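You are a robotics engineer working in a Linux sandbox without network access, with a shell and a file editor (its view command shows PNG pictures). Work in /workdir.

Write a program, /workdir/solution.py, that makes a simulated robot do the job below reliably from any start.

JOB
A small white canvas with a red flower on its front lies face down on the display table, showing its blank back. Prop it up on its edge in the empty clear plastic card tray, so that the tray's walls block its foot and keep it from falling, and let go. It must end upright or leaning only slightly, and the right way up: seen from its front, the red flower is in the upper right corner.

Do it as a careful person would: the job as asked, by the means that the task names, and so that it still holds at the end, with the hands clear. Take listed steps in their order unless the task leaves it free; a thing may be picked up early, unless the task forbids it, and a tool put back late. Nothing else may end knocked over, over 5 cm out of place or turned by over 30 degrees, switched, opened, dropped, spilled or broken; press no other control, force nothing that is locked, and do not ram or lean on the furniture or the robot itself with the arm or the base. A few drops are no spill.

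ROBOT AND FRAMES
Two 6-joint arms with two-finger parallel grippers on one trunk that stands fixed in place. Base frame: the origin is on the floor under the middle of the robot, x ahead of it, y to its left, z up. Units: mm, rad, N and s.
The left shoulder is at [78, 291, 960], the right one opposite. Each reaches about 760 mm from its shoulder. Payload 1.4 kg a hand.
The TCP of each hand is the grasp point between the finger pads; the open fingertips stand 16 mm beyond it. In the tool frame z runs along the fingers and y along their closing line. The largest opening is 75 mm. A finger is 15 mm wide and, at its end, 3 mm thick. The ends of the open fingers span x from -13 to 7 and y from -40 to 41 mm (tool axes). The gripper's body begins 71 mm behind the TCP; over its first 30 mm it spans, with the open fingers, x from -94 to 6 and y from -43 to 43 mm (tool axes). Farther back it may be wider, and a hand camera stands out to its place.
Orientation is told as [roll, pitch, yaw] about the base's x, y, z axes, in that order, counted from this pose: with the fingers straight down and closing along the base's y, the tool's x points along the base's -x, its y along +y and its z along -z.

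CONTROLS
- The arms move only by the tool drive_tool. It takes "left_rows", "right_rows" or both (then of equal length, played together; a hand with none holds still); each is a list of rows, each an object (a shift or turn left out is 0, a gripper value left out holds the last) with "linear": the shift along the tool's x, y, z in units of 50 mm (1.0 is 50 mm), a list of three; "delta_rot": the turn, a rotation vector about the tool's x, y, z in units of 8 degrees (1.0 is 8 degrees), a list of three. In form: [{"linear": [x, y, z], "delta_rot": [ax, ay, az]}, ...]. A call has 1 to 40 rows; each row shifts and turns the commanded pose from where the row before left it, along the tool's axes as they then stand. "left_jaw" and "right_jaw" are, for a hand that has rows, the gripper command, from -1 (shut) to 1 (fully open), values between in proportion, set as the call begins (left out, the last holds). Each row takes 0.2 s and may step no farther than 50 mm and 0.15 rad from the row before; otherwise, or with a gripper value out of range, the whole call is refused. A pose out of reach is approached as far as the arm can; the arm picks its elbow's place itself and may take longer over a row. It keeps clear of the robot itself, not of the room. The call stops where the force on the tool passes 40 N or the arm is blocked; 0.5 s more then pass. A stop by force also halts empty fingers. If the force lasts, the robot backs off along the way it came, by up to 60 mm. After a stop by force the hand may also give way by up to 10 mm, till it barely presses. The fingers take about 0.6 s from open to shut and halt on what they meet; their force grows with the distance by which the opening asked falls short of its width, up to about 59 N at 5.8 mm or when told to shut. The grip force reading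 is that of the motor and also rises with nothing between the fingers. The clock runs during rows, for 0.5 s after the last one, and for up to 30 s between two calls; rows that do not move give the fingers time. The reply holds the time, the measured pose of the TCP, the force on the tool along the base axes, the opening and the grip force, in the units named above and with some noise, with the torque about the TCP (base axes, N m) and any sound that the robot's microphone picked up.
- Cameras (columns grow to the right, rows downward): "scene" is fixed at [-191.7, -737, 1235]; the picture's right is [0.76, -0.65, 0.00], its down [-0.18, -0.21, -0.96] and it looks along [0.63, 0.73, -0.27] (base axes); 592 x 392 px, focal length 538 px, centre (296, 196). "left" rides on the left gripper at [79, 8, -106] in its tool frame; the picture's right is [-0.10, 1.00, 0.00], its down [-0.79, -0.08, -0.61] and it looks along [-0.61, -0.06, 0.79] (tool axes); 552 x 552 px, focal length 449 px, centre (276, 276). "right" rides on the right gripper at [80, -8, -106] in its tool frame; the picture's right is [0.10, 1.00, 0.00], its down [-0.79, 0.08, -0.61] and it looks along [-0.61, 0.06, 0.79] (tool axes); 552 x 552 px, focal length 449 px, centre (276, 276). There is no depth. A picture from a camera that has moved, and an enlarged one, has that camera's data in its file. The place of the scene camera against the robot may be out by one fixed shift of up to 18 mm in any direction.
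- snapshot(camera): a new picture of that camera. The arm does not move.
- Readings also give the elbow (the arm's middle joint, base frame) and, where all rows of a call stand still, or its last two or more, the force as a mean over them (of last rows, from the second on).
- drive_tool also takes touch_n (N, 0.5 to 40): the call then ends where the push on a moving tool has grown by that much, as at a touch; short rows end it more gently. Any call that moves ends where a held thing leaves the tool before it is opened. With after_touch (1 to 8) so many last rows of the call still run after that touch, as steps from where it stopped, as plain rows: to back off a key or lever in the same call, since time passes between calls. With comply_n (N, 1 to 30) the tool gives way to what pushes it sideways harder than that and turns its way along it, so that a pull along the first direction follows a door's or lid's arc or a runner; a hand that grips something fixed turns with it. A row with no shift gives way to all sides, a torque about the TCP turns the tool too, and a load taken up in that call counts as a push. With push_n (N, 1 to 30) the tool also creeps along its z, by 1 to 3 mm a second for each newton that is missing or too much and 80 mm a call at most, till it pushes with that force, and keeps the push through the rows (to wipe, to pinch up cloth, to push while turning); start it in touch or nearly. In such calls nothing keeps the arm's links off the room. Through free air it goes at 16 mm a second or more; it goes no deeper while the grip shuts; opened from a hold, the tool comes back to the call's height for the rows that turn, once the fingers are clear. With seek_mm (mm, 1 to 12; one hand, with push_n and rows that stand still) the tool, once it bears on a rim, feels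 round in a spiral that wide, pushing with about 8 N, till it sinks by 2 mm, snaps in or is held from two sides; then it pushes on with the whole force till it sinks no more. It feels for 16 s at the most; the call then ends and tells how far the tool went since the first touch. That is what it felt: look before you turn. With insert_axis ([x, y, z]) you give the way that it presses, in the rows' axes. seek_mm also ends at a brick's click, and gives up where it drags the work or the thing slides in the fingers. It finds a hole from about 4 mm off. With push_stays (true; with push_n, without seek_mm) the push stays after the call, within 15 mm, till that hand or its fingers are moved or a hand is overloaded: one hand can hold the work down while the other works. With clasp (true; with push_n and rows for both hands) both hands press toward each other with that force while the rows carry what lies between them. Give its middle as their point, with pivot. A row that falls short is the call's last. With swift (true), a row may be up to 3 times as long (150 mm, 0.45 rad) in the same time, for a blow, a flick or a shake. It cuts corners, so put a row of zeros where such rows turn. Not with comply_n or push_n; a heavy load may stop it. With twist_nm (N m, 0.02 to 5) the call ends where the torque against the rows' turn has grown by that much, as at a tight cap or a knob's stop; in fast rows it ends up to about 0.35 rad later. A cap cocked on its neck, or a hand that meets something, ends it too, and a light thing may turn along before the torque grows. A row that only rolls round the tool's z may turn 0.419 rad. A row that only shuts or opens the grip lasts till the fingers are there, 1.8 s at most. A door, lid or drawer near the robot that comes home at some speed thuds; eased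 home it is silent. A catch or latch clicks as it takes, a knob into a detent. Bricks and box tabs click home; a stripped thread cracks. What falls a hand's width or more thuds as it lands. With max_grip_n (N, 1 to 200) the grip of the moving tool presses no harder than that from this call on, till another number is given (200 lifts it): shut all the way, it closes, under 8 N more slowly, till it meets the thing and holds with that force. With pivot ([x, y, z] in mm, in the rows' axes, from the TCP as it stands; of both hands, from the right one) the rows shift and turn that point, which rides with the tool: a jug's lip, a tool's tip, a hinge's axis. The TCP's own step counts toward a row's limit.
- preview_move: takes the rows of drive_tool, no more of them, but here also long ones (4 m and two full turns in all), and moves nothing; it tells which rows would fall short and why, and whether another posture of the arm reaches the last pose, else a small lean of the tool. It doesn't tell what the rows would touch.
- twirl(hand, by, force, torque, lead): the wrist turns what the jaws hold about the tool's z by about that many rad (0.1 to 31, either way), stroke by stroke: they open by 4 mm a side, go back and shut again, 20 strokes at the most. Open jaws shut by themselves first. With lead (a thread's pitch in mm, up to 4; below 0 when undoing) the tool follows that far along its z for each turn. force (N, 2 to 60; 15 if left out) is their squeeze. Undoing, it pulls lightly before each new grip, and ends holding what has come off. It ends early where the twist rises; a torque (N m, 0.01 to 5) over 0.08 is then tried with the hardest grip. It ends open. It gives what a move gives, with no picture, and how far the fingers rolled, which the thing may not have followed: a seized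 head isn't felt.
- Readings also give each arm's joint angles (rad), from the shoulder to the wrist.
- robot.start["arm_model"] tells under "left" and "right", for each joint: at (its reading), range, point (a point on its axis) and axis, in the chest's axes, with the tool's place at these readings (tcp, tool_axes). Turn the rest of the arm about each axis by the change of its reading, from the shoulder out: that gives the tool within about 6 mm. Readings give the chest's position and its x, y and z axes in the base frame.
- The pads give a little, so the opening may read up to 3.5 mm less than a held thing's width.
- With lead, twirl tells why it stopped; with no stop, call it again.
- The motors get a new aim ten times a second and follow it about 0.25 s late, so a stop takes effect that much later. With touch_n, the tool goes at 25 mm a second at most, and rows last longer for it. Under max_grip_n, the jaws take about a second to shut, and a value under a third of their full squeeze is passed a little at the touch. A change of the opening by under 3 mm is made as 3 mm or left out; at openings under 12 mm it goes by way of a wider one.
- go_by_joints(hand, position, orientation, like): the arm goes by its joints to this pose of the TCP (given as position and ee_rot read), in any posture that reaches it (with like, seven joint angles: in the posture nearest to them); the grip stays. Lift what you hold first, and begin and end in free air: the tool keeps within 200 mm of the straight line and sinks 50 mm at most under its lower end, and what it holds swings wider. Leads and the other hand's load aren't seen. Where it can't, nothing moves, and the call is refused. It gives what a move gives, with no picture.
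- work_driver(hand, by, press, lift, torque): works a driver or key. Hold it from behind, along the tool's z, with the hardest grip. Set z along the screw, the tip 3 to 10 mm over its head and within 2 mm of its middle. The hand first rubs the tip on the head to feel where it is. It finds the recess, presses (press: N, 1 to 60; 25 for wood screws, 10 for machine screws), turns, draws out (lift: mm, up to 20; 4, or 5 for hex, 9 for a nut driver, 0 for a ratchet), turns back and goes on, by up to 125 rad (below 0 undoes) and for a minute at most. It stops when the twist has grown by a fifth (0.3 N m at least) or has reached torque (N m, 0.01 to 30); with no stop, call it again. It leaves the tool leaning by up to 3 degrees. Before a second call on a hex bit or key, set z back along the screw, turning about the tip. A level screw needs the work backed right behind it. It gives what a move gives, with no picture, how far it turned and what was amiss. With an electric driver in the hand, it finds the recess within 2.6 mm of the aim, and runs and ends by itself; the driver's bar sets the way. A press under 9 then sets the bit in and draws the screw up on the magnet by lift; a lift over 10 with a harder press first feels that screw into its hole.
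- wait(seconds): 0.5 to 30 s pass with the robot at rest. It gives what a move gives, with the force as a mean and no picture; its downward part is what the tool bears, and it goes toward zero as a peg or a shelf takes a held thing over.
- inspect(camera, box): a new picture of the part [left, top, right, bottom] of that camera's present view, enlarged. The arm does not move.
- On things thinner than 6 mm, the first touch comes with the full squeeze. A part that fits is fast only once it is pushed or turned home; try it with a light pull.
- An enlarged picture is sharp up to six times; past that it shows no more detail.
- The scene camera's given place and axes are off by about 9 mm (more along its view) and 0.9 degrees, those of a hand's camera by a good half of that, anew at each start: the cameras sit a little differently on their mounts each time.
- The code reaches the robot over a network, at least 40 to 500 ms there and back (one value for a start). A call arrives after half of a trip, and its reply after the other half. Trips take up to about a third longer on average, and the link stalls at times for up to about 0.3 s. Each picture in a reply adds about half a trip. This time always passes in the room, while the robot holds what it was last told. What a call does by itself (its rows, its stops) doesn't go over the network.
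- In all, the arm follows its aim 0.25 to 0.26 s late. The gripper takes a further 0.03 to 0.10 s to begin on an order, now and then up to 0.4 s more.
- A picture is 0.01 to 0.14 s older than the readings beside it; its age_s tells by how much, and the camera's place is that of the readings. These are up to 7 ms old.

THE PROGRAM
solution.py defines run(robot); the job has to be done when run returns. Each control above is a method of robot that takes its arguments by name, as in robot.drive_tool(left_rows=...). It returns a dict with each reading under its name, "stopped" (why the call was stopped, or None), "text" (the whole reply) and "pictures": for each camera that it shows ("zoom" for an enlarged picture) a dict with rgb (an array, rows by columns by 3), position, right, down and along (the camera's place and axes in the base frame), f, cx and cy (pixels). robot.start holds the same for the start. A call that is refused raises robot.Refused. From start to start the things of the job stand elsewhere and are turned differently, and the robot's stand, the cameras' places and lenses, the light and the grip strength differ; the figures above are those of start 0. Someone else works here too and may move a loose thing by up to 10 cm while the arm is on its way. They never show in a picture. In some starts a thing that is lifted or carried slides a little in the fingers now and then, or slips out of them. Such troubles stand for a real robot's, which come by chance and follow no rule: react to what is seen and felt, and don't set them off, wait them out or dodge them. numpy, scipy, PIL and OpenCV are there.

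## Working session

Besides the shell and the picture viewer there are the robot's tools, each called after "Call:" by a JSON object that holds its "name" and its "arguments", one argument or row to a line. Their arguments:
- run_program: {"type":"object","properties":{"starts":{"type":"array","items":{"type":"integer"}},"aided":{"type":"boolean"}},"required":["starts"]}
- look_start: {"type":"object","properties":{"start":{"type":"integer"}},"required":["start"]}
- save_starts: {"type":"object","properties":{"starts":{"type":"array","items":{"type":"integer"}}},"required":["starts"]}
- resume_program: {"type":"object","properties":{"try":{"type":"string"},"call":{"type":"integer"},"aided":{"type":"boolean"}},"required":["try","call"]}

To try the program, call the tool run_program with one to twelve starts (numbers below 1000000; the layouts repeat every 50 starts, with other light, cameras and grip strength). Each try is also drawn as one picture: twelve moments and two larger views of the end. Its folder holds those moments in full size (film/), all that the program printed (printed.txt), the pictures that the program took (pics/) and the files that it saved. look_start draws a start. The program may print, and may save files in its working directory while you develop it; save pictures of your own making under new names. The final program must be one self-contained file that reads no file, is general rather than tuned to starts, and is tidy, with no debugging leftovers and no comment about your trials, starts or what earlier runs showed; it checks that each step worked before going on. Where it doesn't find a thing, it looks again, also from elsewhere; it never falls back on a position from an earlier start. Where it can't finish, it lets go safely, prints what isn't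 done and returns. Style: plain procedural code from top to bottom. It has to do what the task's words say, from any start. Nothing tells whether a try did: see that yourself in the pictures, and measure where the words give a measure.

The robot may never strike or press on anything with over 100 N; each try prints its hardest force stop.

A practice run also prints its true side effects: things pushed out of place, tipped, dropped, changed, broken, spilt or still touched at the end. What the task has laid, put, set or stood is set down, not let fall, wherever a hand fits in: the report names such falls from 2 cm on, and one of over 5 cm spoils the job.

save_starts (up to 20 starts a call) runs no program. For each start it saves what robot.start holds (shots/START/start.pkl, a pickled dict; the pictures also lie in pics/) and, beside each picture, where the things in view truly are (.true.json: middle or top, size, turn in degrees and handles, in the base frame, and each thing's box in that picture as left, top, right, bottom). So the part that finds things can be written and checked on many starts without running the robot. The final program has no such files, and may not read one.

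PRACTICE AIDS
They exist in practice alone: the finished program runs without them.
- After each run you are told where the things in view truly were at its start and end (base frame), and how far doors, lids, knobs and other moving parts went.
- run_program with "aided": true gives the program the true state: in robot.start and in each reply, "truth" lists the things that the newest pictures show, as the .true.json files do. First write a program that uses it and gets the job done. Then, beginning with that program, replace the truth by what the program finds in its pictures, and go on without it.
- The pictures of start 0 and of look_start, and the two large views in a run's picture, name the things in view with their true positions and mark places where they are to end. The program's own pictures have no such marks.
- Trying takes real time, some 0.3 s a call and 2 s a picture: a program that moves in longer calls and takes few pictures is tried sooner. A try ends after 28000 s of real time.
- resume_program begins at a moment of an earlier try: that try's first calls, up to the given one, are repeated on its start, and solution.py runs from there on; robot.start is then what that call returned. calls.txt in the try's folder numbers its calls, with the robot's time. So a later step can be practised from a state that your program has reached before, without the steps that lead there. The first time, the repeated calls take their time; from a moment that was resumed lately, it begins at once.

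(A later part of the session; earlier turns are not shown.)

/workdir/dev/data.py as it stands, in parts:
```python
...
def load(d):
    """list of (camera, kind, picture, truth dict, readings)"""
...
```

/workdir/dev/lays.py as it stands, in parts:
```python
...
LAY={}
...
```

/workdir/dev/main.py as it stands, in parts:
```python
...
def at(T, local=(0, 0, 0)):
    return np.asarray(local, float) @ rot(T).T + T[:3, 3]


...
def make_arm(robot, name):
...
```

```bash
cd /workdir/dev; cat wrap.py; cat tr.sh summ.py rel.py show.py; cat plan.py; ls /workdir; ls /workdir/runs 2>/dev/null | tail -30
```

```text
# ---------------------------------------------------------------- development logging
import pickle as _pk, traceback as _tb, time as _time
np.set_printoptions(precision=1, suppress=True, linewidth=220)
_LOG = []; _TR = {}; _F = open('trace.txt', 'w'); _N = [0, 0.0]; _DEPTH = [0]
def _say(*a):
    print(f'{_N[0]:3d} {_N[1]:5.1f}', ' ' * _DEPTH[0], *a, file=_F, flush=True)
def _p(T):
    if T is None: return 'None'
    R = T[:3, :3]; k = np.abs(R[2]).argmax()
    return f'[{T[0,3]:.1f} {T[1,3]:.1f} {T[2,3]:.1f} hx{heading_of(R[:,0]):.1f} up{"xyz"[k]}{"+-"[int(R[2,k]<0)]} t{np.degrees(np.arccos(min(1,abs(R[2,k])))):.1f}]'
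def _truth():
    o = ''
    for k, t in _TR.items():
        o += f" {k}={[int(v) for v in t.get('centre') or t.get('top')]} y{t.get('yaw')} t{t.get('tilt')}"
    return o
class _Proxy:
    def __init__(s, r): s.r = r; s.start = r.start; s.Refused = r.Refused; s._t(r.start)
    def _t(s, r):
        T = r.get('truth') or []
        if isinstance(T, dict): T = T['things']
        for t in T:
            if t['name'] == 'red flower canvas': _TR['C'] = t
            if t['name'] in ('right card tray', 'right acrylic card tray'): _TR['T'] = t
    def __getattr__(s, n):
        def f(**k):
            r = getattr(s.r, n)(**k); _N[0] += 1; _N[1] = r.get('time', _N[1]); s._t(r)
            if n in ('snapshot', 'inspect'): _LOG.append(('pic', _N[0], k, r['pictures'], dict(_TR)))
            if n == 'drive_tool':
                h = 'left' if 'left_rows' in k else 'right'
                extra = [l for l in r['text'].split('\n') if ':' not in l or l.split(':')[0] not in r]
                _LOG.append(('drive', _N[0], h, {a: b for a, b in r.items() if a not in ('pictures', 'truth')}))
                if r['stopped'] or any('sound' in a or 'hear' in a for a in r): _say('!!', r['stopped'], {a: r[a] for a in r if 'sound' in a or 'hear' in a})
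                if extra: _say('??', extra)
            return r
        return f
def _wrap(name, show):
    g = globals(); f = g.get(name)
    if f is None: return
    def w(*a, **k):
        if show is None: _say('>', name); _DEPTH[0] += 1
        try: r = f(*a, **k)
        except Setback as e:
            if name == 'do_job': _say('SETBACK', e, [x.name for x in _tb.extract_tb(e.__traceback__) if x.name != 'w'], _truth())
            raise
        finally:
            if show is None: _DEPTH[0] -= 1
        if show: show(r, *a, **k)
        return r
    g[name] = w
def _go(r, arm, *goals, **k):
    H = hand(arm); _LOG.append(('go', _N[0], arm.name, solve(arm, goals[-1])[0], arm.q.copy(), arm.aim.copy(), arm.sag.copy(), arm.grip is not None, k.get('free', True))); _say('go', arm.name[0], at(goals[-1]), 'err', at(H) - at(goals[-1]), f'{apart(H, goals[-1])[1]:.1f}deg spare {solve(arm, goals[-1])[1]:.0f} w{arm.width}', _truth().split(' T=')[0])
def _fit(r, view, model, guesses, leeway, canvas=None):
    _LOG.append(('fit', _N[0], 'C' if model is CANVAS else 'T', SimpleNamespace(**vars(view)), r, guesses, dict(_TR)))
    _say('FIT', 'C' if model is CANVAS else 'T', _p(r[0]), f'score {r[1]:.2f} moved {apart(r[0], guesses[0])[0]:.1f}/{apart(r[0], guesses[0])[1]:.1f} |', _truth())
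_wrap('go', _go); _wrap('best_fit', _fit)
_wrap('open_to', lambda r, arm, w, **k: _say('jaw', arm.name[0], w, '->', arm.width, _truth().split(' T=')[0]))
_wrap('level', lambda r, arm, *a: _say('level', _p(r), 'tilt', np.degrees(turn_of(arm.tilt)), 'offset', arm.offset))
_wrap('find_table_edge', lambda r, v, c, *a: (_say('EDGE', _p(r), r is not None and f'inset {inset(c, r):.1f}'), _LOG.append(('edge', _N[0], SimpleNamespace(**vars(v)), (r, 0), c, dict(_TR)))))
_wrap('see_held', lambda r, arm, w: _say('held h', f'{height(held(arm)):.1f}', 'tcp in canvas', at(inverse(arm.grip)), f'dip {np.degrees(np.arcsin(-inverse(arm.grip)[2,2])):.1f}', 'corr', np.degrees(turn_of(arm.tilt)), arm.offset))
_wrap('flower_place', lambda r, *a: _say('flower', r))
_wrap('easiest', lambda r, *a: isinstance(r, np.ndarray) or _say('chose', r))
for _n in 'do_job survey look_from_near pull draw_over_edge start_watching pick_up stand_up set_down plan_placing take_again set_into_tray find_tray bring_over_tray release let_go take_standing verify'.split(): _wrap(_n, None)
_run = run
def run(robot):
    t0 = _time.process_time()
    try: _run(_Proxy(robot))
    except Exception as e:
        _say('EXC', repr(e), [f.name for f in _tb.extract_tb(e.__traceback__) if f.name != 'w'], '' if isinstance(e, Setback) else _tb.format_exc()); print('FAILED', repr(e))
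    _say('end cpu', _time.process_time() - t0, _truth())
    _pk.dump(_LOG, open('log.pkl', 'wb'))
#!/bin/bash
# tr.sh RUN_START [from call] [to call] : compact trace
awk -v a=${2:-0} -v b=${3:-9999} '$1>=a && $1<=b' /workdir/runs/${1%_*}_start${1#*_}/trace.txt | sed -e 's/  */ /g; s/\[ /[/g; s/\.0 t/ t/g; s/ spare / s/; s/deg//; s/ moved [0-9.\/]*//; s/tcp in canvas //; s/, /,/g' | cut -c1-170
import sys,pickle,glob,re
from main import *
for d in sorted(glob.glob(f'/workdir/runs/{sys.argv[1]}_start*'),key=lambda s:int(s.split('start')[1])):
    t=open(d+'/trace.txt').read().split('\n'); L=pickle.load(open(d+'/log.pkl','rb'))
    hs=[]; prev=None; slides=[]
    for i,l in enumerate(t):
        m=re.search(r'held h \S+ tcp in canvas \[\s*(\S+)\s+(\S+)\s+(\S+?)\s*\] dip (\S+)',l)
        if 'jaw r 0 ' in l: prev=None
        if m:
            g=np.array([float(m[1]),float(m[3]),float(m[4])]); hs.append(float(re.search(r'score (\S+)',t[i-1])[1]))
            if prev is not None and np.abs(g-prev).max()>5.5: slides.append((int(l.split()[0]),(g-prev).round().tolist()))
            prev=g
    T=[round(float(e[4][1]),2) for e in L if e[0]=='fit' and e[2]=='T'][1::2]
    print(d.split('start')[1],'pulls',sum('> pull' in l for l in t),'over',sum('> bring_over' in l for l in t),'heldmin',min(hs or [0]),'tray',T,'slides',slides)
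    for l in t:
        if 'SETBACK' in l or 'EXC' in l or '!!' in l or '??' in l: print('    ',re.sub(' +',' ',l)[:260])
import sys,pickle,glob
from main import *
np.set_printoptions(precision=0,suppress=True,linewidth=220)
def tp(t): return np.array((t.get('centre') or t.get('top'))[:2]+[740.])
for r in sys.argv[1:]:
  for d in sorted(glob.glob(f'/workdir/runs/{r}_start*'),key=lambda s:int(s.split('start')[1])):
    L=pickle.load(open(d+'/log.pkl','rb')); eT=None; o=[]; eA=None
    for e in L:
        if e[0]!='fit' or 'T' not in e[6]: continue
        if e[2]=='T': eT=at(e[4][0])-tp(e[6]['T']); yaw=e[6]['T']['yaw']; R=about(Z,(yaw+90)%180-90)
        elif eT is not None and abs(e[4][0][2,2])>.8 and np.linalg.norm(at(e[4][0])[:2]-tp(e[6]['T'])[:2])<70:
            o.append((at(e[4][0])-e[6]['C']['centre']-eT)@R)
    if o: print(d[-12:],f'hd {(yaw+90)%180-90:.0f} n {len(o)} mean',np.mean(o,0),'sd',np.std(o,0),'along',np.array(o)[:14,0])
import sys,pickle,glob
from main import *
def overlay(e,L,plain=False):
    kind=e[0]
    view=e[3] if kind=='fit' else e[2]
    im=np.ascontiguousarray(view.rgb).copy()
    if im.mean()<120: im=np.clip(im*(120/im.mean()),0,255).astype(np.uint8)
    def line(a,b,col):
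        a,b=project(view,np.array([a,b])); cv2.line(im,tuple(((a-.5)*16).astype(int)),tuple(((b-.5)*16).astype(int)),col,1,cv2.LINE_AA,4)
    if not plain:
      if kind=='fit':
        m=CANVAS if e[2]=='C' else TRAY
        mid,half,_=seen_pieces(view,m,e[4][0],m is CANVAS)
        for a,b in zip(mid-.4*half,mid+.4*half): line(a,b,(255,0,0))
        if len(e)>7:
          for H,w in e[7]:
            if np.linalg.norm(at(H)-at(view.pose))<200: continue
            for s in (-1,1):
                P=at(H,[[7,s*w/2,-40],[7,s*w/2,16],[-8,s*w/2,16],[-55,s*w/2,-30]])
                for a,b in zip(P,P[1:]): line(a,b,(0,255,255) if s>0 else (255,255,0))
      else:
        for y in range(-260,260,20): line(at(e[3][0],[0,y,0]),at(e[3][0],[0,y+8,0]),(255,0,0))
    im=np.ascontiguousarray(im[::-1,::-1])
    cv2.putText(im,f"{e[1]} {e[2] if kind=='fit' else 'E'} {e[4][1] if kind=='fit' else e[3][1]:.2f}",(5,20),0,.6,(255,255,0),2)
    return im
if __name__=='__main__':
    ims=[]
    for a in sys.argv[1:]:
        if a.startswith('-'): continue
        if '_' in a: L=pickle.load(open(f'/workdir/runs/{a.split("_")[0]}_start{a.split("_")[1]}/log.pkl','rb')); continue
        kind='edge' if a[0]=='e' else 'fit'; n=int(a.strip('eCTp'))
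        es=[e for e in L if e[0]==kind and e[1]==n and (a[0] not in 'CT' or e[2]==a[0])]
        ims.append(overlay(es[-1],L,a.endswith('p')))
    k=3 if len(ims)!=4 else 2; k=min(k,len(ims))
    while len(ims)%k: ims.append(ims[0]*0)
    M=np.vstack([np.hstack(ims[i:i+k]) for i in range(0,len(ims),k)])
    if '-s' in sys.argv: M=cv2.resize(M,None,fx=.7,fy=.7,interpolation=cv2.INTER_AREA)
    cv2.imwrite('/tmp/a.png',M[...,::-1])
from main import *; import pickle,time; from lays import LAY
st=pickle.load(open('/workdir/shots/1/start.pkl','rb'))
arm=make_arm(SimpleNamespace(start=st),'right')
seen=set()
for s,(c,t,yaw) in LAY.items():
    k=(tuple(t),yaw)
    if k in seen: continue
    seen.add(k)
    sc=SimpleNamespace(side=-1,tray=pose(about(Z,yaw),t),edge=pose(position=[c[0]-42.5,0,TABLE]),canvas=at_rest(pose(about(Z,8),[c[0]+7,c[1]+5,800])))
    t0=time.time()
    try: w,g=plan_placing(arm,sc); o=(w,round(np.degrees(np.arcsin(-inverse(g)[2,2]))))
    except Setback: o=None
    print(s,t[:2],yaw,o,f'{time.time()-t0:.1f}s',end=' | ')
dev
lay.py
pics
runs
shots
solution.py
start0
011_start33
011_start37
011_start4
011_start5
011_start7
012_start1
013_start1
014_start1
015_start1
016_start1
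017_start1
018_start25
019_start25
020_start0
020_start2
020_start3
021_start1
021_start2
021_start25
021_start3
022_start10
022_start16
022_start17
022_start33
022_start34
022_start4
022_start6
022_start7
022_start8
022_start9
```

View /workdir/start0/pics/000_scene.png

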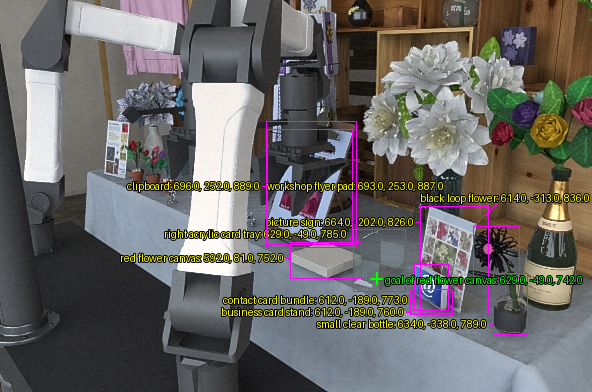

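```bash
cd /workdir/dev; cat lays.py; python -c "
from lays import LAY
for s,v in LAY.items(): print(s,v,end='; ')"; echo; cat plan2.py; ./tr.sh 022_8
```

```text
import json,numpy as np
LAY={}
for s in range(50):
    T={}
    for c in ['scene','left','right']:
        for t in json.load(open(f'/workdir/shots/{s}/pics/000_{c}.true.json'))['things']: T[t['name']]=t
    t=T.get('right card tray') or T['right acrylic card tray']
    LAY[s]=(np.array(T['red flower canvas']['centre']),np.array((t.get('top') or t['centre'])[:2]+[740.]),t['yaw'])
0 (array([592.,  81., 752.]), array([629., -49., 740.]), 13.0); 1 (array([593.,  81., 752.]), array([608., -35., 740.]), 9.0); 2 (array([643.,  81., 752.]), array([656., -46., 740.]), 158.0); 3 (array([592., -19., 752.]), array([ 611., -166.,  740.]), -167.0); 4 (array([643.,  31., 752.]), array([ 666., -102.,  740.]), 145.0); 5 (array([643.,  31., 752.]), array([ 640., -105.,  740.]), 88.0); 6 (array([643.,  81., 752.]), array([686., -64., 740.]), -160.0); 7 (array([593.,  31., 752.]), array([ 600., -105.,  740.]), 144.0); 8 (array([593.,  31., 752.]), array([ 641., -109.,  740.]), 177.0); 9 (array([643.,  31., 752.]), array([ 674., -111.,  740.]), 7.0); 10 (array([592., -19., 752.]), array([ 602., -156.,  740.]), 162.0); 11 (array([592., -19., 752.]), array([ 661., -154.,  740.]), 90.0); 12 (array([643.,  31., 752.]), array([663., -94., 740.]), 2.0); 13 (array([593.,  31., 752.]), array([ 615., -111.,  740.]), 170.0); 14 (array([643.,  31., 752.]), array([ 661., -133.,  740.]), 1.0); 15 (array([593.,  31., 752.]), array([612., -94., 740.]), 166.0); 16 (array([643.,  81., 752.]), array([679., -60., 740.]), -149.0); 17 (array([592., -19., 752.]), array([ 622., -149.,  740.]), -19.0); 18 (array([593.,  81., 752.]), array([638., -52., 740.]),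 -4.0); 19 (array([593.,  31., 752.]), array([ 634., -125.,  740.]), -174.0); 20 (array([593.,  31., 752.]), array([633., -89., 740.]), -3.0); 21 (array([593.,  31., 752.]), array([ 634., -110.,  740.]), 151.0); 22 (array([593.,  31., 752.]), array([ 602., -112.,  740.]), 8.0); 23 (array([593.,  31., 752.]), array([607., -97., 740.]), 178.0); 24 (array([593.,  31., 752.]), array([619., -92., 740.]), -10.0); 25 (array([642.,  81., 752.]), array([751., -10., 740.]), 1.0); 26 (array([593.,  31., 752.]), array([ 606., -112.,  740.]), 157.0); 27 (array([593.,  31., 752.]), array([622., -98., 740.]), 8.0); 28 (array([593.,  31., 752.]), array([ 629., -104.,  740.]), 92.0); 29 (array([643.,  31., 752.]), array([ 654., -106.,  740.]), 170.0); 30 (array([593.,  81., 752.]), array([630., -64., 740.]), 4.0); 31 (array([643.,  31., 752.]), array([ 668., -119.,  740.]), -14.0); 32 (array([592., -19., 752.]), array([ 629., -162.,  740.]), 160.0); 33 (array([642., -19., 752.]), array([ 751., -110.,  740.]), 1.0); 34 (array([642.,  31., 752.]), array([751., -60., 740.]), 1.0); 35 (array([592.,  81., 752.]), array([701., -10., 740.]), 1.0); 36 (array([592., -19., 752.]), array([ 701., -110.,  740.]), 1.0); 37 (array([592.,  31., 752.]), array([701., -60., 740.]), 1.0); 38 (array([642., -19., 752.]), array([ 751., -110.,  740.]), 1.0); 39 (array([642.,  31., 752.]), array([751., -60., 740.]), 1.0); 40 (array([592.,  81., 752.]), array([701., -10., 740.]), 1.0); 41 (array([592., -19., 752.]), array([ 701., -110.,  740.]), 1.0); 42 (array([592.,  31., 752.]), array([701., -60., 740.]), 1.0); 43 (array([642.,  31., 752.]), array([751., -60., 740.]), 1.0); 44 (array([592.,  81., 752.]), array([701., -10., 740.]), 1.0); 45 (array([592., -19., 752.]), array([ 701., -110.,  740.]), 1.0); 46 (array([592.,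  31., 752.]), array([701., -60., 740.]), 1.0); 47 (array([592.,  31., 752.]), array([701., -60., 740.]), 1.0); 48 (array([592.,  31., 752.]), array([701., -60., 740.]), 1.0); 49 (array([592.,  31., 752.]), array([701., -60., 740.]), 1.0); 
from main import *; import pickle,time
np.set_printoptions(precision=2,suppress=True,linewidth=200)
st=pickle.load(open('/workdir/shots/3/start.pkl','rb'))
arm=make_arm(SimpleNamespace(start=st),'left')
print(arm.limits, arm.straight, at(arm.camera))
for tg in ([600,90,850],[650,90,850],[600,-10,850],[650,-10,850],[611,-166,825],[629,-49,825],[751,-10,825],[751,-110,825]):
  print(tg)
  for d,dn in ((400,20),(400,30),(500,20),(500,30),(580,25)):
    o=f'  d{d} down{dn}:'
    for h in range(-85,-24,10):
        T=viewpoint(arm,np.array(tg,float),d,h,dn,8); q,s=solve(arm,T); o+=f' {h}:{s:4.0f}'
    print(o)
 0 0.0 > do_job
 0 0.0 > survey
 1 2.1 go l [380. 350. 1000.] err [0.4 -0.5 1.4] 0.5 s28 w74.9 C=[593,31,752] y180 t90
 2 4.8 go r [469.2 -119.7 1006.6] err [1.7 0.1 -1.9] 0.1 s10 w74.9 C=[593,31,752] y180 t90
 3 4.8 FIT C [601.6 28.1 750.8 hx-3.3 upy- t2.6] score 1.93 | C=[593,31,752] y180 t90 T=[641,-109,785] y177 t0
 3 4.8 level [611.1 21.5 752.5 hx-3.3 upy- t0.0] tilt [-1.5 -2.1 0. ] offset [0. 0. 0.4]
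 3 4.8 EDGE [567.5 18.6 740.0 hx-3.5 upz+ t0.0] inset 43.3
 3 4.8 > find_tray
 3 4.8 FIT T [651.2 -122.1 741.6 hx172.3 upz+ t1.0] score 1.06 | C=[593,31,752] y180 t90 T=[641,-109,785] y177 t0
 4 4.8 FIT T [651.1 -122.0 740.9 hx172.7 upz+ t0.9] score 1.33 | C=[593,31,752] y180 t90 T=[641,-109,785] y177 t0
 5 13.4 go r [380. -350. 1000.] err [0.4 -1. 1.5] 0.3 s25 w74.9 C=[593,31,752] y180 t90
 5 13.4 > draw_over_edge
 5 13.4 > look_from_near
 6 18.4 go l [502.8 33.1 844.4] err [-1.2 -0.3 -1.8] 0.3 s24 w74.9 C=[593,31,752] y180 t90
 7 18.4 FIT C [602.6 34.5 743.6 hx-4.3 upy- t3.7] score 1.98 | C=[593,31,752] y180 t90 T=[641,-109,785] y177 t0
 7 18.4 level [604.1 28.3 752.5 hx-4.3 upy- t0.0] tilt [-3.6 -0.9 -0. ] offset [0. 0. 7.2]
 7 18.4 EDGE [561.2 31.0 740.0 hx-4.5 upz+ t0.0] inset 43.0
 7 18.4 > pull
 7 18.4 chose (35,0)
 8 25.9 jaw l 0 -> 0.0 C=[593,31,752] y180 t90
 9 29.4 go l [673.3 34.9 801.9] err [0.1 1.6 -0.5] 0.4 s9 w0.0 C=[593,31,752] y180 t90
 10 31.6 go l [673.3 34.9 766.9] err [-0.9 -0.9 0.2] 0.2 s9 w0.0 C=[593,31,752] y180 t90
 11 34.3 go l [645.4 37.1 766.9] err [4.3 -0.2 3.3] 1.1 s16 w0.0 C=[583,31,752] y-179 t90
 12 37.4 go l [645.4 37.1 826.9] err [-0.1 1.7 -3.5] 0.1 s15 w0.0 C=[583,31,752] y-179 t90
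 13 39.2 jaw l 75 -> 74.5 C=[583,31,752] y-179 t90
 13 39.2 > look_from_near
 14 42.4 go l [473. 41.7 844.4] err [-1.9 0.5 -1.4] 0.4 s27 w74.5 C=[583,31,752] y-179 t90
 15 42.4 FIT C [594.0 25.8 754.1 hx-3.1 upy- t0.2] score 2.00 | C=[583,31,752] y-179 t90 T=[641,-109,785] y177 t0
 15 42.4 level [594.2 26.0 752.5 hx-3.1 upy- t0.0] tilt [-3.5 -1.1 -0. ] offset [0. 0. 5.4]
 15 42.4 EDGE [560.1 28.7 740.0 hx-4.5 upz+ t0.0] inset 34.2
 15 42.4 > pull
 15 42.4 chose (35,0)
 16 50.1 jaw l 0 -> 0.0 C=[583,31,752] y-179 t90
 17 54.0 go l [663.1 32.6 801.9] err [0.2 1.6 0.5] 0.1 s11 w0.0 C=[583,31,752] y-179 t90
 18 56.3 go l [663.1 32.6 766.9] err [0.4 -1.9 2.2] 0.2 s11 w0.0 C=[583,31,752] y-179 t90
 19 58.9 go l [634. 34.9 766.9] err [3.5 -0.4 3.4] 1.0 s17 w0.0 C=[573,31,752] y-179 t90
 20 61.9 go l [634. 34.9 826.9] err [-0.4 0.4 -4.6] 0.3 s17 w0.0 C=[573,31,752] y-179 t90
 21 64.0 jaw l 75 -> 74.5 C=[573,31,752] y-179 t90
 21 64.0 > look_from_near
 22 67.1 go l [471.7 38.8 844.4] err [0.3 0.5 0.5] 0.1 s26 w74.5 C=[573,31,752] y-179 t90
 23 67.1 FIT C [583.9 28.3 751.3 hx-2.9 upy- t0.1] score 2.00 | C=[573,31,752] y-179 t90 T=[641,-109,785] y177 t0
 23 67.1 level [584.1 28.2 752.5 hx-2.9 upy- t0.0] tilt [-3.6 -1.2 -0. ] offset [0. 0. 6.3]
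 23 67.1 EDGE [560.7 30.0 740.0 hx-4.5 upz+ t0.0] inset 23.5
 23 67.1 > start_watching
 24 73.8 go l [450.2 302.1 1013. ] err [-1. 2.2 2.6] 0.6 s19 w74.5 C=[573,31,752] y-179 t90
 25 73.8 FIT C [577.6 3.3 765.1 hx-3.1 upy- t3.1] score 1.84 | C=[573,31,752] y-179 t90 T=[641,-109,742] y177 tNone
 26 73.8 FIT C [577.3 3.3 764.8 hx-3.1 upy- t3.2] score 1.99 | C=[573,31,752] y-179 t90 T=[641,-109,742] y177 tNone
 26 73.8 level [568.2 14.8 752.5 hx-3.1 upy- t0.0] tilt [-1. 0.8 0. ] offset [0. 0. 11.4]
 26 73.8 > find_tray
 26 73.8 FIT T [625.3 -129.6 742.3 hx172.2 upz+ t0.4] score 0.80 | C=[573,31,752] y-179 t90 T=[641,-109,742] y177 tNone
 27 73.8 FIT T [624.8 -129.7 741.7 hx172.4 upz+ t0.1] score 1.12 | C=[573,31,752] y-179 t90 T=[641,-109,742] y177 tNone
 27 73.8 > pick_up
 27 73.8 chose 10
 28 85.3 go r [437.8 12.6 827.5] err [-2.2 0.8 0.1] 0.4 s15 w74.9 C=[573,31,752] y-179 t90
 29 85.3 FIT C [579.8 39.8 755.4 hx0.4 upy- t3.2] score 1.79 | C=[573,31,752] y-179 t90 T=[641,-109,785] y177 t0
 30 89.7 go r [473.5 55.6 752.5] err [-0.9 1. 1.2] 0.2 s15 w74.9 C=[573,31,752] y-179 t90
 31 91.4 jaw r 60 -> 59.8 C=[573,31,752] y-179 t90
 32 93.5 go r [507.6 47.7 752.5] err [-0.1 0.4 -0.2] 0.1 s13 w59.8 C=[573,31,752] y-179 t90
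 33 95.1 jaw r 37 -> 37.1 C=[573,31,752] y-179 t90
 34 97.2 go r [527.1 43.2 752.5] err [-1. 0.7 0.1] 0.3 s11 w36.8 C=[573,31,752] y-179 t90
 35 99.3 jaw r 0 -> 24.5 C=[573,32,753] y-179 t90
 36 100.8 > stand_up
 37 107.9 go r [552.7 26.9 859.1] err [-0.3 -0.7 -4.5] 0.4 s28 w24.5 C=[598,40,824] y-178 t1
 38 107.9 FIT C [591.8 21.4 823.0 hx-3.1 upz+ t0.8] score 1.54 | C=[598,40,824] y-178 t1 T=[641,-109,785] y177 t0
 38 107.9 held h 21.2 [-38.9 0. 31.9] dip 11.2 corr [-3.6 0.2 -3.5] [-9.6 -15.9 3.7]
 38 107.9 flower [-7.2 12.5 30.2]
 39 111.8 go r [556.4 26.7 844.9] err [0.5 0.9 2.8] 0.4 s27 w24.5 C=[603,45,819] y-178 t1
 40 111.8 FIT C [596.6 25.2 817.4 hx-1.7 upz+ t1.3] score 1.51 | C=[603,45,819] y-178 t1 T=[641,-109,785] y177 t0
 40 111.8 held h 15.1 [-38.9 0. 31. ] dip 12.2 corr [-3.5 0.1 -2.3] [-9.5 -17.3 3.5]
 40 111.8 > set_down
 41 116.0 go r [556.4 26.7 829. ] err [0.6 2.4 3.6] 0.5 s27 w24.5 C=[604,43,802] y-179 t0
 42 116.0 FIT C [597.5 24.0 799.9 hx-3.0 upz+ t0.3] score 1.54 | C=[604,43,802] y-179 t0 T=[641,-109,785] y177 t0
 42 116.0 held h -1.4 [-40.6 0. 32.2] dip 12.1 corr [-3.6 0.2 -2.5] [-9.5 -20.5 3.2]
 42 116.0 > plan_placing
 42 116.0 chose (1,0,0,0)
 42 116.0 > take_again
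 43 119.9 jaw r 52 -> 51.4 C=[603,43,801] y-179 t0
 44 122.4 go r [578.5 25. 830. ] err [-0.1 -0.9 -0.6] 0.3 s21 w51.4 C=[603,43,801] y-179 t0
 45 125.0 jaw r 0 -> 24.5 C=[603,44,801] y-179 t1
 46 126.4 > set_into_tray
 47 130.2 go r [579.1 24.2 949.8] err [0.4 0. -2.4] 0.4 s17 w24.5 C=[604,45,917] y-179 t1
 48 130.2 FIT C [597.0 26.3 915.1 hx-3.0 upz+ t0.5] score 1.35 | C=[604,45,917] y-179 t1 T=[641,-109,785] y177 t0
 48 130.2 held h 113.7 [-17.7 0.1 32.3] dip 25.1 corr [-4. 0.2 -2.6] [-9.4 -17.1 3.3]
 48 130.2 > bring_over_tray
 48 130.2 > plan_placing
 48 130.2 chose (1,0,0,0)
 49 135.9 go r [571.4 -117.5 953.3] err [0.2 0.5 -1.1] 0.1 s30 w24.5 C=[595,-100,924] y176 t1
 50 139.0 go l [477.2 153.7 1000.7] err [-0.4 -1.7 0.3] 0.1 s21 w74.5 C=[595,-100,924] y176 t1
 51 139.0 > find_tray
 51 139.0 FIT T [636.7 -128.2 745.7 hx172.1 upz+ t0.7] score 0.89 | C=[595,-100,924] y176 t1 T=[641,-109,785] y177 t0
 52 139.0 FIT T [637.2 -129.8 744.9 hx172.1 upz+ t1.0] score 1.13 | C=[595,-100,924] y176 t1 T=[641,-109,785] y177 t0
 53 143.5 go r [571.6 -115.5 953.3] err [-0.7 1.2 -0.9] 0.4 s29 w24.5 C=[596,-100,925] y176 t0
 54 143.5 FIT C [590.5 -117.3 930.1 hx-7.8 upz+ t0.5] score 1.45 | C=[596,-100,925] y176 t0 T=[641,-109,785] y177 t0
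 54 143.5 held h 128.8 [-19.6 0.1 22.2] dip 25.7 corr [-3.5 0.5 -2.9] [-9.4 -17.5 3.2]
 55 147.3 go r [569.7 -115.3 943.2] err [0.2 0.5 0.5] 0.3 s30 w24.5 C=[594,-100,916] y176 t1
 56 147.3 FIT C [589.1 -116.9 921.2 hx-7.7 upz+ t0.4] score 1.36 | C=[594,-100,916] y176 t1 T=[641,-109,785] y177 t0
 56 147.3 held h 120 [-19.3 0.1 22.4] dip 25.5 corr [-3.4 0.5 -2.9] [-9.3 -17.1 3.2]
 57 151.8 go r [570.1 -115.3 899.4] err [0.1 -0. 0.7] 0.3 s28 w24.5 C=[594,-101,873] y176 t1
 58 153.8 go r [608.9 -120.7 900.2] err [0.1 1.1 0.2] 0.1 s29 w24.5 C=[636,-104,877] y176 t9
 59 153.8 FIT C [632.2 -125.1 882.2 hx-9.4 upz+ t9.2] score 1.30 | C=[636,-104,877] y176 t9 T=[641,-109,785] y177 t0
 59 153.8 held h 73.3 [-20.4 0.1 21.5] dip 24.9 corr [-3.5 0.6 -4.3] [-9.3 -18.6 3. ]
 60 160.6 go r [611.8 -121.1 864.5] err [0.3 0.1 0.9] 0.1 s28 w24.5 C=[636,-103,839] y178 t1
 61 160.6 FIT C [632.3 -123.8 843.0 hx-5.9 upz+ t1.2] score 1.41 | C=[636,-103,839] y178 t1 T=[638,-109,785] y177 t0
 61 160.6 held h 40.8 [-19.9 0.1 22.8] dip 25.8 corr [-3.5 0.4 -2.4] [-9.3 -19.2 2.9]
 62 165.1 go r [615.2 -121.6 837.8] err [0.3 0.9 1.1] 0.3 s27 w24.5 C=[640,-105,812] y175 t1
 63 165.1 FIT C [636.8 -125.8 816.6 hx-9.6 upz+ t0.5] score 1.47 | C=[640,-105,812] y175 t1 T=[638,-109,785] y177 t0
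 63 165.1 held h 15.2 [-21.8 0.1 21.9] dip 25.3 corr [-3.4 0.6 -4. ] [-9.3 -20.5 2.7]
 63 165.1 > set_down
 64 169.2 go r [613.3 -121.3 822.4] err [3.3 0.1 8.2] 1.0 s28 w24.5 C=[641,-102,805] y177 t1
 65 169.2 FIT C [642.8 -132.8 805.4 hx-4.3 upz+ t2.7] score 1.23 | C=[641,-102,805] y177 t1 T=[639,-109,785] y177 t0
 65 169.2 held h 1.9 [-25.8 0.1 25.7] dip 26.7 corr [-4.8 0.4 -0.3] [-10. -29.6 2. ]
 65 169.2 > release
 66 173.0 jaw r 42 -> 42.3 C=[642,-102,804] y177 t0
 67 176.3 go r [566. -125.8 887.5] err [0.1 -0.4 -0.4] 0.2 s27 w42.3 C=[642,-102,804] y177 t0
 68 178.6 go r [506.9 -120.6 939.1] err [1.3 -0.3 2.2] 0.2 s24 w42.3 C=[642,-102,804] y177 t0
 69 180.2 jaw r 75 -> 74.9 C=[642,-102,804] y177 t0
 70 180.2 end cpu 24.180940474 C=[642,-102,804] y177 t0 T=[639,-109,785] y177 t0
```

```bash
ls /workdir/runs/022_start8 /workdir/runs/022_start8/film /workdir/shots | head -120; cat /workdir/runs/022_start8/printed.txt
```

```text
/workdir/runs/022_start8:
calls.txt
film
film.png
log.pkl
pics
printed.txt
solution.py
trace.txt

/workdir/runs/022_start8/film:
00_0s.png
01_13s.png
02_32s.png
03_42s.png
04_56s.png
05_67s.png
06_91s.png
07_108s.png
08_122s.png
09_139s.png
10_169s.png
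11_181s.png

/workdir/shots:
0
1
10
11
12
13
14
15
16
17
18
19
2
20
21
22
23
24
25
26
27
28
29
3
30
31
32
33
34
35
36
37
38
39
4
40
41
42
43
44
45
46
47
48
49
5
6
7
8
9
```

View /workdir/runs/022_start8/film.png

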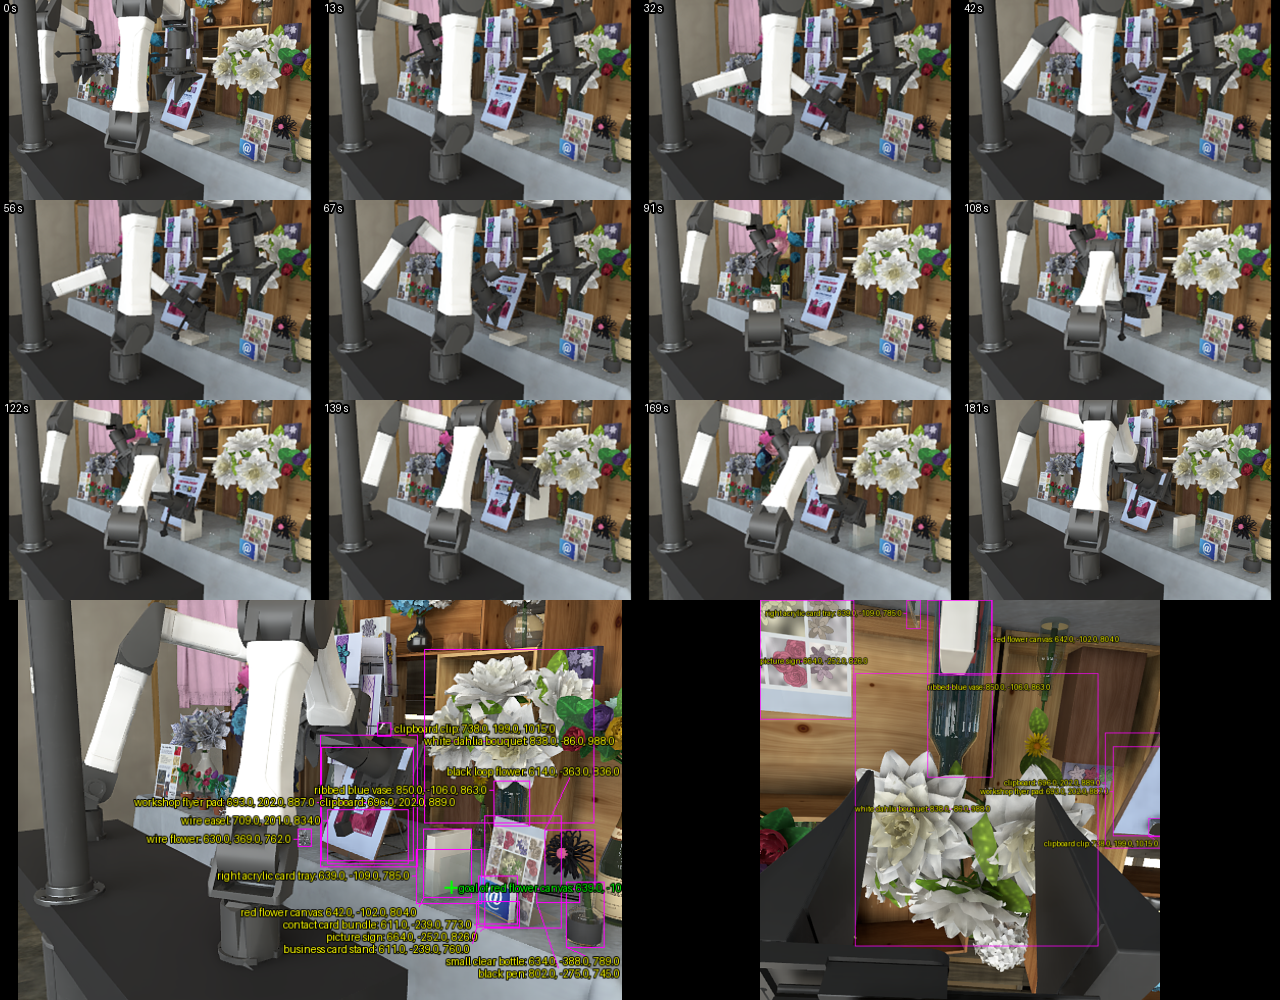

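```bash
cd /workdir/dev; python show.py 022_8 T27 38 48 T52 59 63 -s; python - <<'E'
import json
for c in ['scene']:
    for s in (5,11,28,33):
        print(s)
        for t in json.load(open(f'/workdir/shots/{s}/pics/000_{c}.true.json'))['things']: print('  ',{k:v for k,v in t.items() if k in('name','centre','top','size','yaw','tilt')})
E
```

```text
5
   {'name': 'red flower canvas', 'centre': [643.0, 31.0, 752.0], 'size': [108.0, 25.0, 122.0], 'yaw': 180.0, 'tilt': 90}
   {'name': 'right card tray', 'top': [640.0, -105.0, 742.0], 'size': [110.0, 54.0], 'yaw': 88.0}
   {'name': 'right acrylic card tray', 'centre': [640.0, -105.0, 785.0], 'size': [120.0, 62.0, 90.0], 'yaw': 88.0, 'tilt': 0}
   {'name': 'contact card bundle', 'centre': [661.0, -239.0, 773.0], 'size': [78.0, 14.0, 62.0], 'yaw': -104.0, 'tilt': 0}
   {'name': 'black loop flower', 'centre': [664.0, -363.0, 836.0], 'size': [82.0, 64.0, 179.0], 'yaw': -89.0, 'tilt': 3}
   {'name': 'business card stand', 'centre': [661.0, -239.0, 760.0], 'size': [90.0, 24.0, 40.0], 'yaw': -104.0, 'tilt': 0}
   {'name': 'picture sign', 'centre': [714.0, -252.0, 826.0], 'size': [128.0, 77.0, 171.0], 'yaw': -104.0, 'tilt': 0}
   {'name': 'workshop flyer pad', 'centre': [743.0, 202.0, 887.0], 'size': [216.0, 1.0, 279.0], 'yaw': -95.0, 'tilt': 23}
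11
   {'name': 'red flower canvas', 'centre': [592.0, -19.0, 752.0], 'size': [108.0, 25.0, 122.0], 'yaw': 180.0, 'tilt': 90}
   {'name': 'right card tray', 'top': [661.0, -154.0, 742.0], 'size': [110.0, 54.0], 'yaw': 90.0}
   {'name': 'contact card bundle', 'centre': [611.0, -289.0, 773.0], 'size': [78.0, 14.0, 62.0], 'yaw': -104.0, 'tilt': 0}
   {'name': 'black loop flower', 'centre': [614.0, -413.0, 836.0], 'size': [82.0, 64.0, 179.0], 'yaw': -89.0, 'tilt': 3}
   {'name': 'business card stand', 'centre': [611.0, -289.0, 760.0], 'size': [90.0, 24.0, 40.0], 'yaw': -104.0, 'tilt': 0}
   {'name': 'picture sign', 'centre': [664.0, -302.0, 826.0], 'size': [128.0, 77.0, 171.0], 'yaw': -104.0, 'tilt': 0}
   {'name': 'right acrylic card tray', 'centre': [661.0, -154.0, 785.0], 'size': [120.0, 62.0, 90.0], 'yaw': 90.0, 'tilt': 0}
   {'name': 'workshop flyer pad', 'centre': [693.0, 152.0, 887.0], 'size': [216.0, 1.0, 279.0], 'yaw': -95.0, 'tilt': 23}
28
   {'name': 'red flower canvas', 'centre': [593.0, 31.0, 752.0], 'size': [108.0, 25.0, 122.0], 'yaw': 180.0, 'tilt': 90}
   {'name': 'right card tray', 'top': [629.0, -104.0, 742.0], 'size': [110.0, 54.0], 'yaw': 92.0}
   {'name': 'black loop flower', 'centre': [614.0, -363.0, 836.0], 'size': [82.0, 64.0, 179.0], 'yaw': -89.0, 'tilt': 3}
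   {'name': 'contact card bundle', 'centre': [611.0, -239.0, 773.0], 'size': [78.0, 14.0, 62.0], 'yaw': -104.0, 'tilt': 0}
   {'name': 'right acrylic card tray', 'centre': [629.0, -104.0, 785.0], 'size': [120.0, 62.0, 90.0], 'yaw': 92.0, 'tilt': 0}
   {'name': 'workshop flyer pad', 'centre': [693.0, 202.0, 887.0], 'size': [216.0, 1.0, 279.0], 'yaw': -95.0, 'tilt': 23}
   {'name': 'picture sign', 'centre': [664.0, -252.0, 826.0], 'size': [128.0, 77.0, 171.0], 'yaw': -104.0, 'tilt': 0}
   {'name': 'business card stand', 'centre': [611.0, -239.0, 760.0], 'size': [90.0, 24.0, 40.0], 'yaw': -104.0, 'tilt': 0}
   {'name': 'clipboard', 'centre': [697.0, 202.0, 889.0], 'size': [225.0, 3.0, 315.0], 'yaw': -95.0, 'tilt': 23}
   {'name': 'clipboard clip', 'centre': [738.0, 199.0, 1015.0]}
   {'name': 'wire easel', 'centre': [709.0, 201.0, 834.0], 'size': [94.0, 191.0, 189.0], 'yaw': -95.0, 'tilt': 0}
33
   {'name': 'red flower canvas', 'centre': [642.0, -19.0, 752.0], 'size': [108.0, 25.0, 122.0], 'yaw': -180.0, 'tilt': 90}
   {'name': 'right card tray', 'top': [751.0, -110.0, 742.0], 'size': [110.0, 54.0], 'yaw': 1.0}
   {'name': 'contact card bundle', 'centre': [661.0, -289.0, 773.0], 'size': [78.0, 14.0, 62.0], 'yaw': -104.0, 'tilt': 0}
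```

View /tmp/a.png

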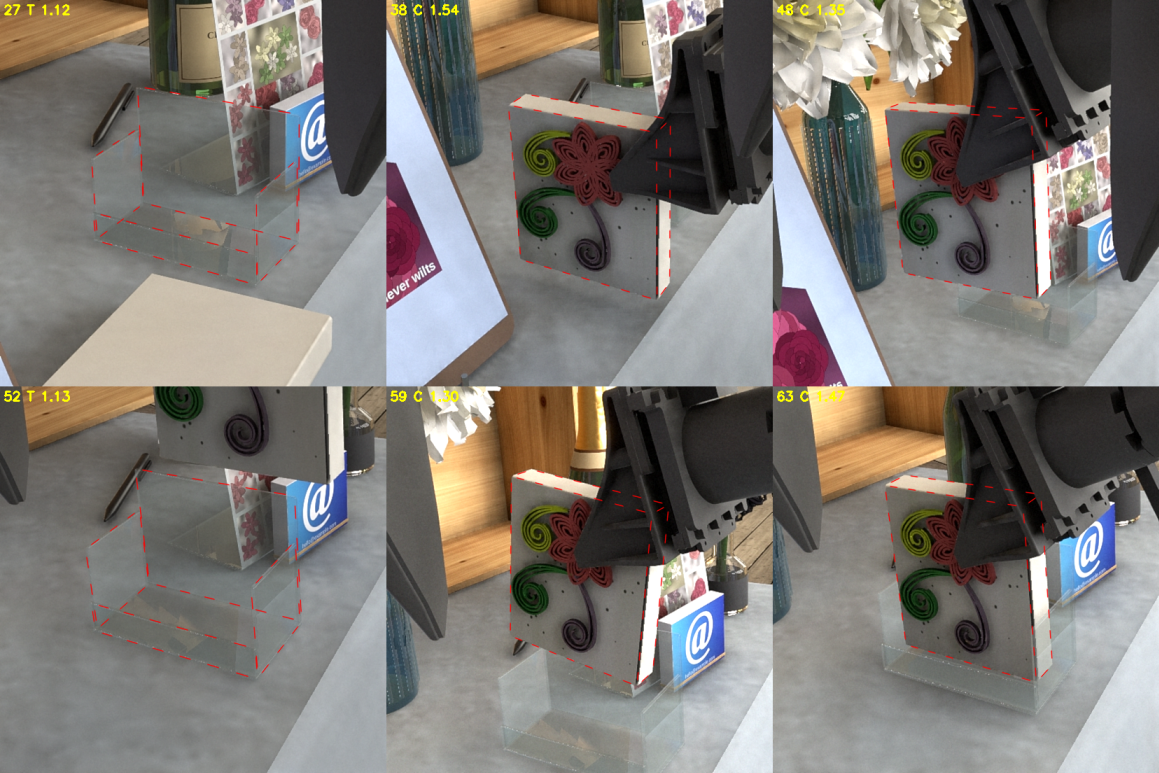

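```bash
cd /workdir/dev; ./tr.sh 022_17 0 12; grep -n -i "drag" *.py | head; python - <<'E'
import pickle,numpy as np
for s in range(0,50,4):
    st=pickle.load(open(f'/workdir/shots/{s}/start.pkl','rb')); p=st['pictures']['scene']; print(s,np.round(p['position']),np.round(p['along'],2),p['f'])
from main import *
from types import SimpleNamespace
a=make_arm(SimpleNamespace(start=st),'right'); np.set_printoptions(precision=2,suppress=True)
print(a.limits,a.points,a.axes,at(a.tool),a.home)
E
```

```text
 0 0.0 > do_job
 0 0.0 > survey
 1 2.6 go l [380. 350. 1000.] err [-1.3 2. -0.4] 0.5 s28 w75.0 C=[592,-19,752] y180 t90
 2 4.8 go r [469.2 -118.5 1006.9] err [-2.2 -1.3 -0.7] 0.2 s9 w75.0 C=[592,-19,752] y180 t90
 3 4.8 FIT C [576.9 -16.7 747.9 hx0.4 upy- t4.9] score 1.97 | C=[592,-19,752] y180 t90 T=[622,-149,785] y-19 t0
 3 4.8 level [595.3 -28.5 752.5 hx0.3 upy- t0.0] tilt [-2.6 -4.1 0. ] offset [-0. 0. 0.5]
 3 4.8 EDGE [552.3 -28.5 740.0 hx0.0 upz+ t0.0] inset 43.0
 3 4.8 > find_tray
 3 4.8 FIT T [622.8 -157.8 742.9 hx-18.7 upz+ t1.4] score 0.87 | C=[592,-19,752] y180 t90 T=[622,-149,785] y-19 t0
 4 4.8 FIT T [625.0 -158.2 740.0 hx-19.2 upz+ t0.9] score 1.17 | C=[592,-19,752] y180 t90 T=[622,-149,785] y-19 t0
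 5 11.7 go r [380. -350. 1000.] err [-0.1 0.7 -0.8] 0.5 s22 w75.0 C=[592,-19,752] y180 t90
 5 11.7 > draw_over_edge
 5 11.7 > look_from_near
 6 17.3 go l [487.2 -17.4 845. ] err [-1.8 -1.8 0.1] 0.5 s21 w75.0 C=[592,-19,752] y180 t90
 7 17.3 FIT C [584.1 -14.1 744.6 hx3.9 upy- t4.3] score 1.99 | C=[592,-19,752] y180 t90 T=[622,-149,785] y-19 t0
 7 17.3 level [588.1 -7.9 752.5 hx4.0 upy- t0.0] tilt [3.6 -2.3 -0. ] offset [0. 0. 3.3]
 7 17.3 EDGE [544.9 -8.4 740.0 hx4.0 upz+ t0.0] inset 43.2
 7 17.3 > pull
 7 17.3 chose (35,0)
 8 23.5 jaw l 0 -> 0.0 C=[592,-19,752] y180 t90
 9 26.5 go l [655.6 8.9 801.9] err [-0.5 -0.9 -0.7] 0.4 s8 w0.0 C=[667,-37,752] y-180 t90
 10 28.3 go l [655.6 8.9 766.9] err [7. -4.2 12.5] 2.5 s9 w0.0 C=[668,-37,752] y180 t90
 11 29.7 go l [655.6 8.9 766.9] err [7.5 -1.6 10.6] 2.1 s9 w0.0 C=[668,-37,752] y180 t90
 12 31.1 go l [655.6 8.9 766.9] err [6.5 -4.5 10.9] 2.2 s9 w0.0 C=[668,-37,752] y180 t90
0 [-192. -737. 1235.] [ 0.63  0.73 -0.27] 538.5
4 [ 809. -646. 1214.] [-0.44  0.77 -0.46] 507.1
8 [-228. -766. 1136.] [ 0.61  0.77 -0.19] 538.5
12 [  81.  863. 1371.] [ 0.36 -0.85 -0.39] 538.5
16 [ -12.  956. 1130.] [ 0.44 -0.88 -0.18] 538.5
20 [ 144. -610. 1209.] [ 0.49  0.8  -0.36] 538.5
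24 [ 134. -581. 1191.] [ 0.48  0.81 -0.35] 538.5
28 [ 482.  663. 1179.] [ 0.03 -0.94 -0.34] 538.5
32 [ 351.  597. 1178.] [ 0.31 -0.89 -0.33] 538.5
36 [ 126. -647. 1120.] [ 0.56  0.8  -0.23] 538.5
40 [ 176. -628. 1116.] [ 0.46  0.86 -0.22] 538.5
44 [ 101. -507. 1225.] [ 0.53  0.77 -0.36] 538.5
48 [  56. -499. 1208.] [ 0.65  0.69 -0.33] 538.5
[[-2.58 -1.54  0.03 -1.54  0.03 -2.06]
 [ 3.02  2.06  3.05  1.54  3.11  2.06]] [[  60.  -300.   -40.9]
 [  77.8 -290.9    0. ]
 [ 111.7 -273.7  261.2]
 [ 336.5 -159.5  266.7]
 [ 372.  -141.5  192.8]
 [ 336.8 -159.1  157.4]] [[ 0.    0.    1.  ]
 [-0.45  0.89  0.  ]
 [-0.45  0.89  0.  ]
 [-0.45  0.89  0.  ]
 [-0.89 -0.45 -0.  ]
 [ 0.    0.01 -1.  ]] [ 292.9 -158.1   26.4] [0.47 0.14 1.64 1.35 1.56 0.47]
```

```bash
cd /workdir/dev; ./tr.sh 022_17 12 30; python - <<'E'
import pickle,numpy as np
L=pickle.load(open('/workdir/runs/022_start17/log.pkl','rb'))
for e in L:
    if e[0]=='drive' and 8<=e[1]<=16: print(e[1],e[3]['left_wrist_force'],e[3]['left_position'])
E
```

```text
 12 31.1 go l [655.6 8.9 766.9] err [6.5 -4.5 10.9] 2.2 s9 w0.0 C=[668,-37,752] y180 t90
 13 32.5 go l [655.6 8.9 766.9] err [8.4 -2.7 10.3] 2.8 s9 w0.0 C=[668,-37,752] y180 t90
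 14 33.9 go l [655.6 8.9 766.9] err [6.6 -4.4 10.9] 2.3 s9 w0.0 C=[668,-37,752] y180 t90
 15 36.7 go l [627.5 6.9 766.9] err [6.4 -2.7 11.9] 2.2 s14 w0.0 C=[668,-37,752] y180 t90
 16 39.3 go l [627.5 6.9 826.9] err [-9.1 6.4 -16.1] 3.0 s14 w0.0 C=[668,-37,752] y180 t90
 17 40.7 jaw l 75 -> 75.0 C=[668,-37,752] y180 t90
 17 40.7 > look_from_near
 18 43.3 go l [456.8 1.6 845. ] err [-8.6 5.7 -9.5] 2.7 s27 w75.0 C=[668,-37,752] y180 t90
 19 43.3 FIT C [665.5 -15.8 751.7 hx4.5 upy- t0.5] score 1.97 | C=[668,-37,752] y180 t90 T=[622,-149,785] y-19 t0
 19 43.3 level [665.7 -16.5 752.5 hx4.5 upy- t0.0] tilt [3.1 -2.4 0. ] offset [-0. 0. 3.4]
 20 46.1 go l [557.6 -5.4 845. ] err [-4.7 3.2 -5.4] 1.8 s11 w75.0 C=[668,-37,752] y180 t90
 21 46.1 FIT C [667.5 -22.6 752.5 hx4.6 upy- t0.3] score 2.00 | C=[668,-37,752] y180 t90 T=[622,-149,785] y-19 t0
 21 46.1 level [667.6 -22.1 752.5 hx4.6 upy- t0.0] tilt [3.5 -2.5 0. ] offset [0. 0. 3.5]
 21 46.1 EDGE [548.4 -30.4 740.0 hx4.5 upz+ t0.0] inset 119.5
 21 46.1 > pull
 21 46.1 chose None
 21 46.1 SETBACK the canvas's far edge is out of reach ['do_job','draw_over_edge','pull'] C=[668,-37,752] y180 t90 T=[622,-149,785] y-19 t0
 21 46.1 > let_go
 21 46.1 > release
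 22 50.1 jaw l 42 -> 42.0 C=[668,-37,752] y180 t90
 23 53.5 go l [523.6 2.3 921.1] err [-5.1 1.9 -9.6] 1.8 s11 w42.0 C=[668,-37,752] y180 t90
 24 55.4 go l [489.1 7.7 1001. ] err [-3.5 1.4 -4.3] 1.2 s9 w42.0 C=[668,-37,752] y180 t90
 25 56.6 jaw l 75 -> 75.0 C=[668,-37,752] y180 t90
 26 59.8 go l [380. 350. 1000.] err [-0.8 -1.3 -0.1] 0.3 s25 w75.0 C=[668,-37,752] y180 t90
 26 59.8 > let_go
 27 61.0 go r [380. -350. 1000.] err [-0. 0.8 -2.1] 0.6 s22 w75.0 C=[668,-37,752] y180 t90
 27 61.0 > do_job
 27 61.0 > survey
 28 62.2 go l [380. 350. 1000.] err [-1.9 -1.7 -3. ] 1.2 s25 w75.0 C=[668,-37,752] y180 t90
 29 64.8 go r [469.2 -118.5 1006.9] err [-0.4 -0.8 -1.1] 0.5 s5 w75.0 C=[668,-37,752] y180 t90
 30 64.8 FIT C [671.6 -47.2 754.9 hx-0.2 upy- t0.2] score 1.96 | C=[668,-37,752] y180 t90 T=[622,-149,785] y-19 t0
 30 64.8 level [672.2 -46.5 752.5 hx-0.2 upy- t0.0] tilt [-2.5 -4.3 -0. ] offset [-0. 0. -2.6]
 30 64.8 EDGE [553.2 -46.5 740.0 hx0.0 upz+ t0.0] inset 119.0
 30 64.8 > find_tray
 30 64.8 FIT T [623.6 -157.8 740.9 hx-18.5 upz+ t1.8] score 0.83 | C=[668,-37,752] y180 t90 T=[622,-149,785] y-19 t0
8 [-2.2, 2.6, 0.3] [488.6, -21.0, 846.9]
9 [-8.9, 3.7, 1.1] [655.1, 7.7, 797.9]
10 [6.3, -4.4, 1.4] [662.2, 4.8, 775.7]
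11 [-9.4, 4.7, 3.9] [663.1, 7.2, 774.6]
12 [-5.6, 3.5, 4.1] [662.1, 4.7, 774.5]
13 [-1.7, 0.2, 4.4] [664.0, 6.1, 774.6]
14 [4.3, -2.3, 3.5] [662.4, 4.7, 774.8]
15 [7.0, -4.5, 0.6] [634.2, 4.6, 775.4]
16 [6.3, -3.2, -1.7] [618.5, 13.9, 807.6]
```

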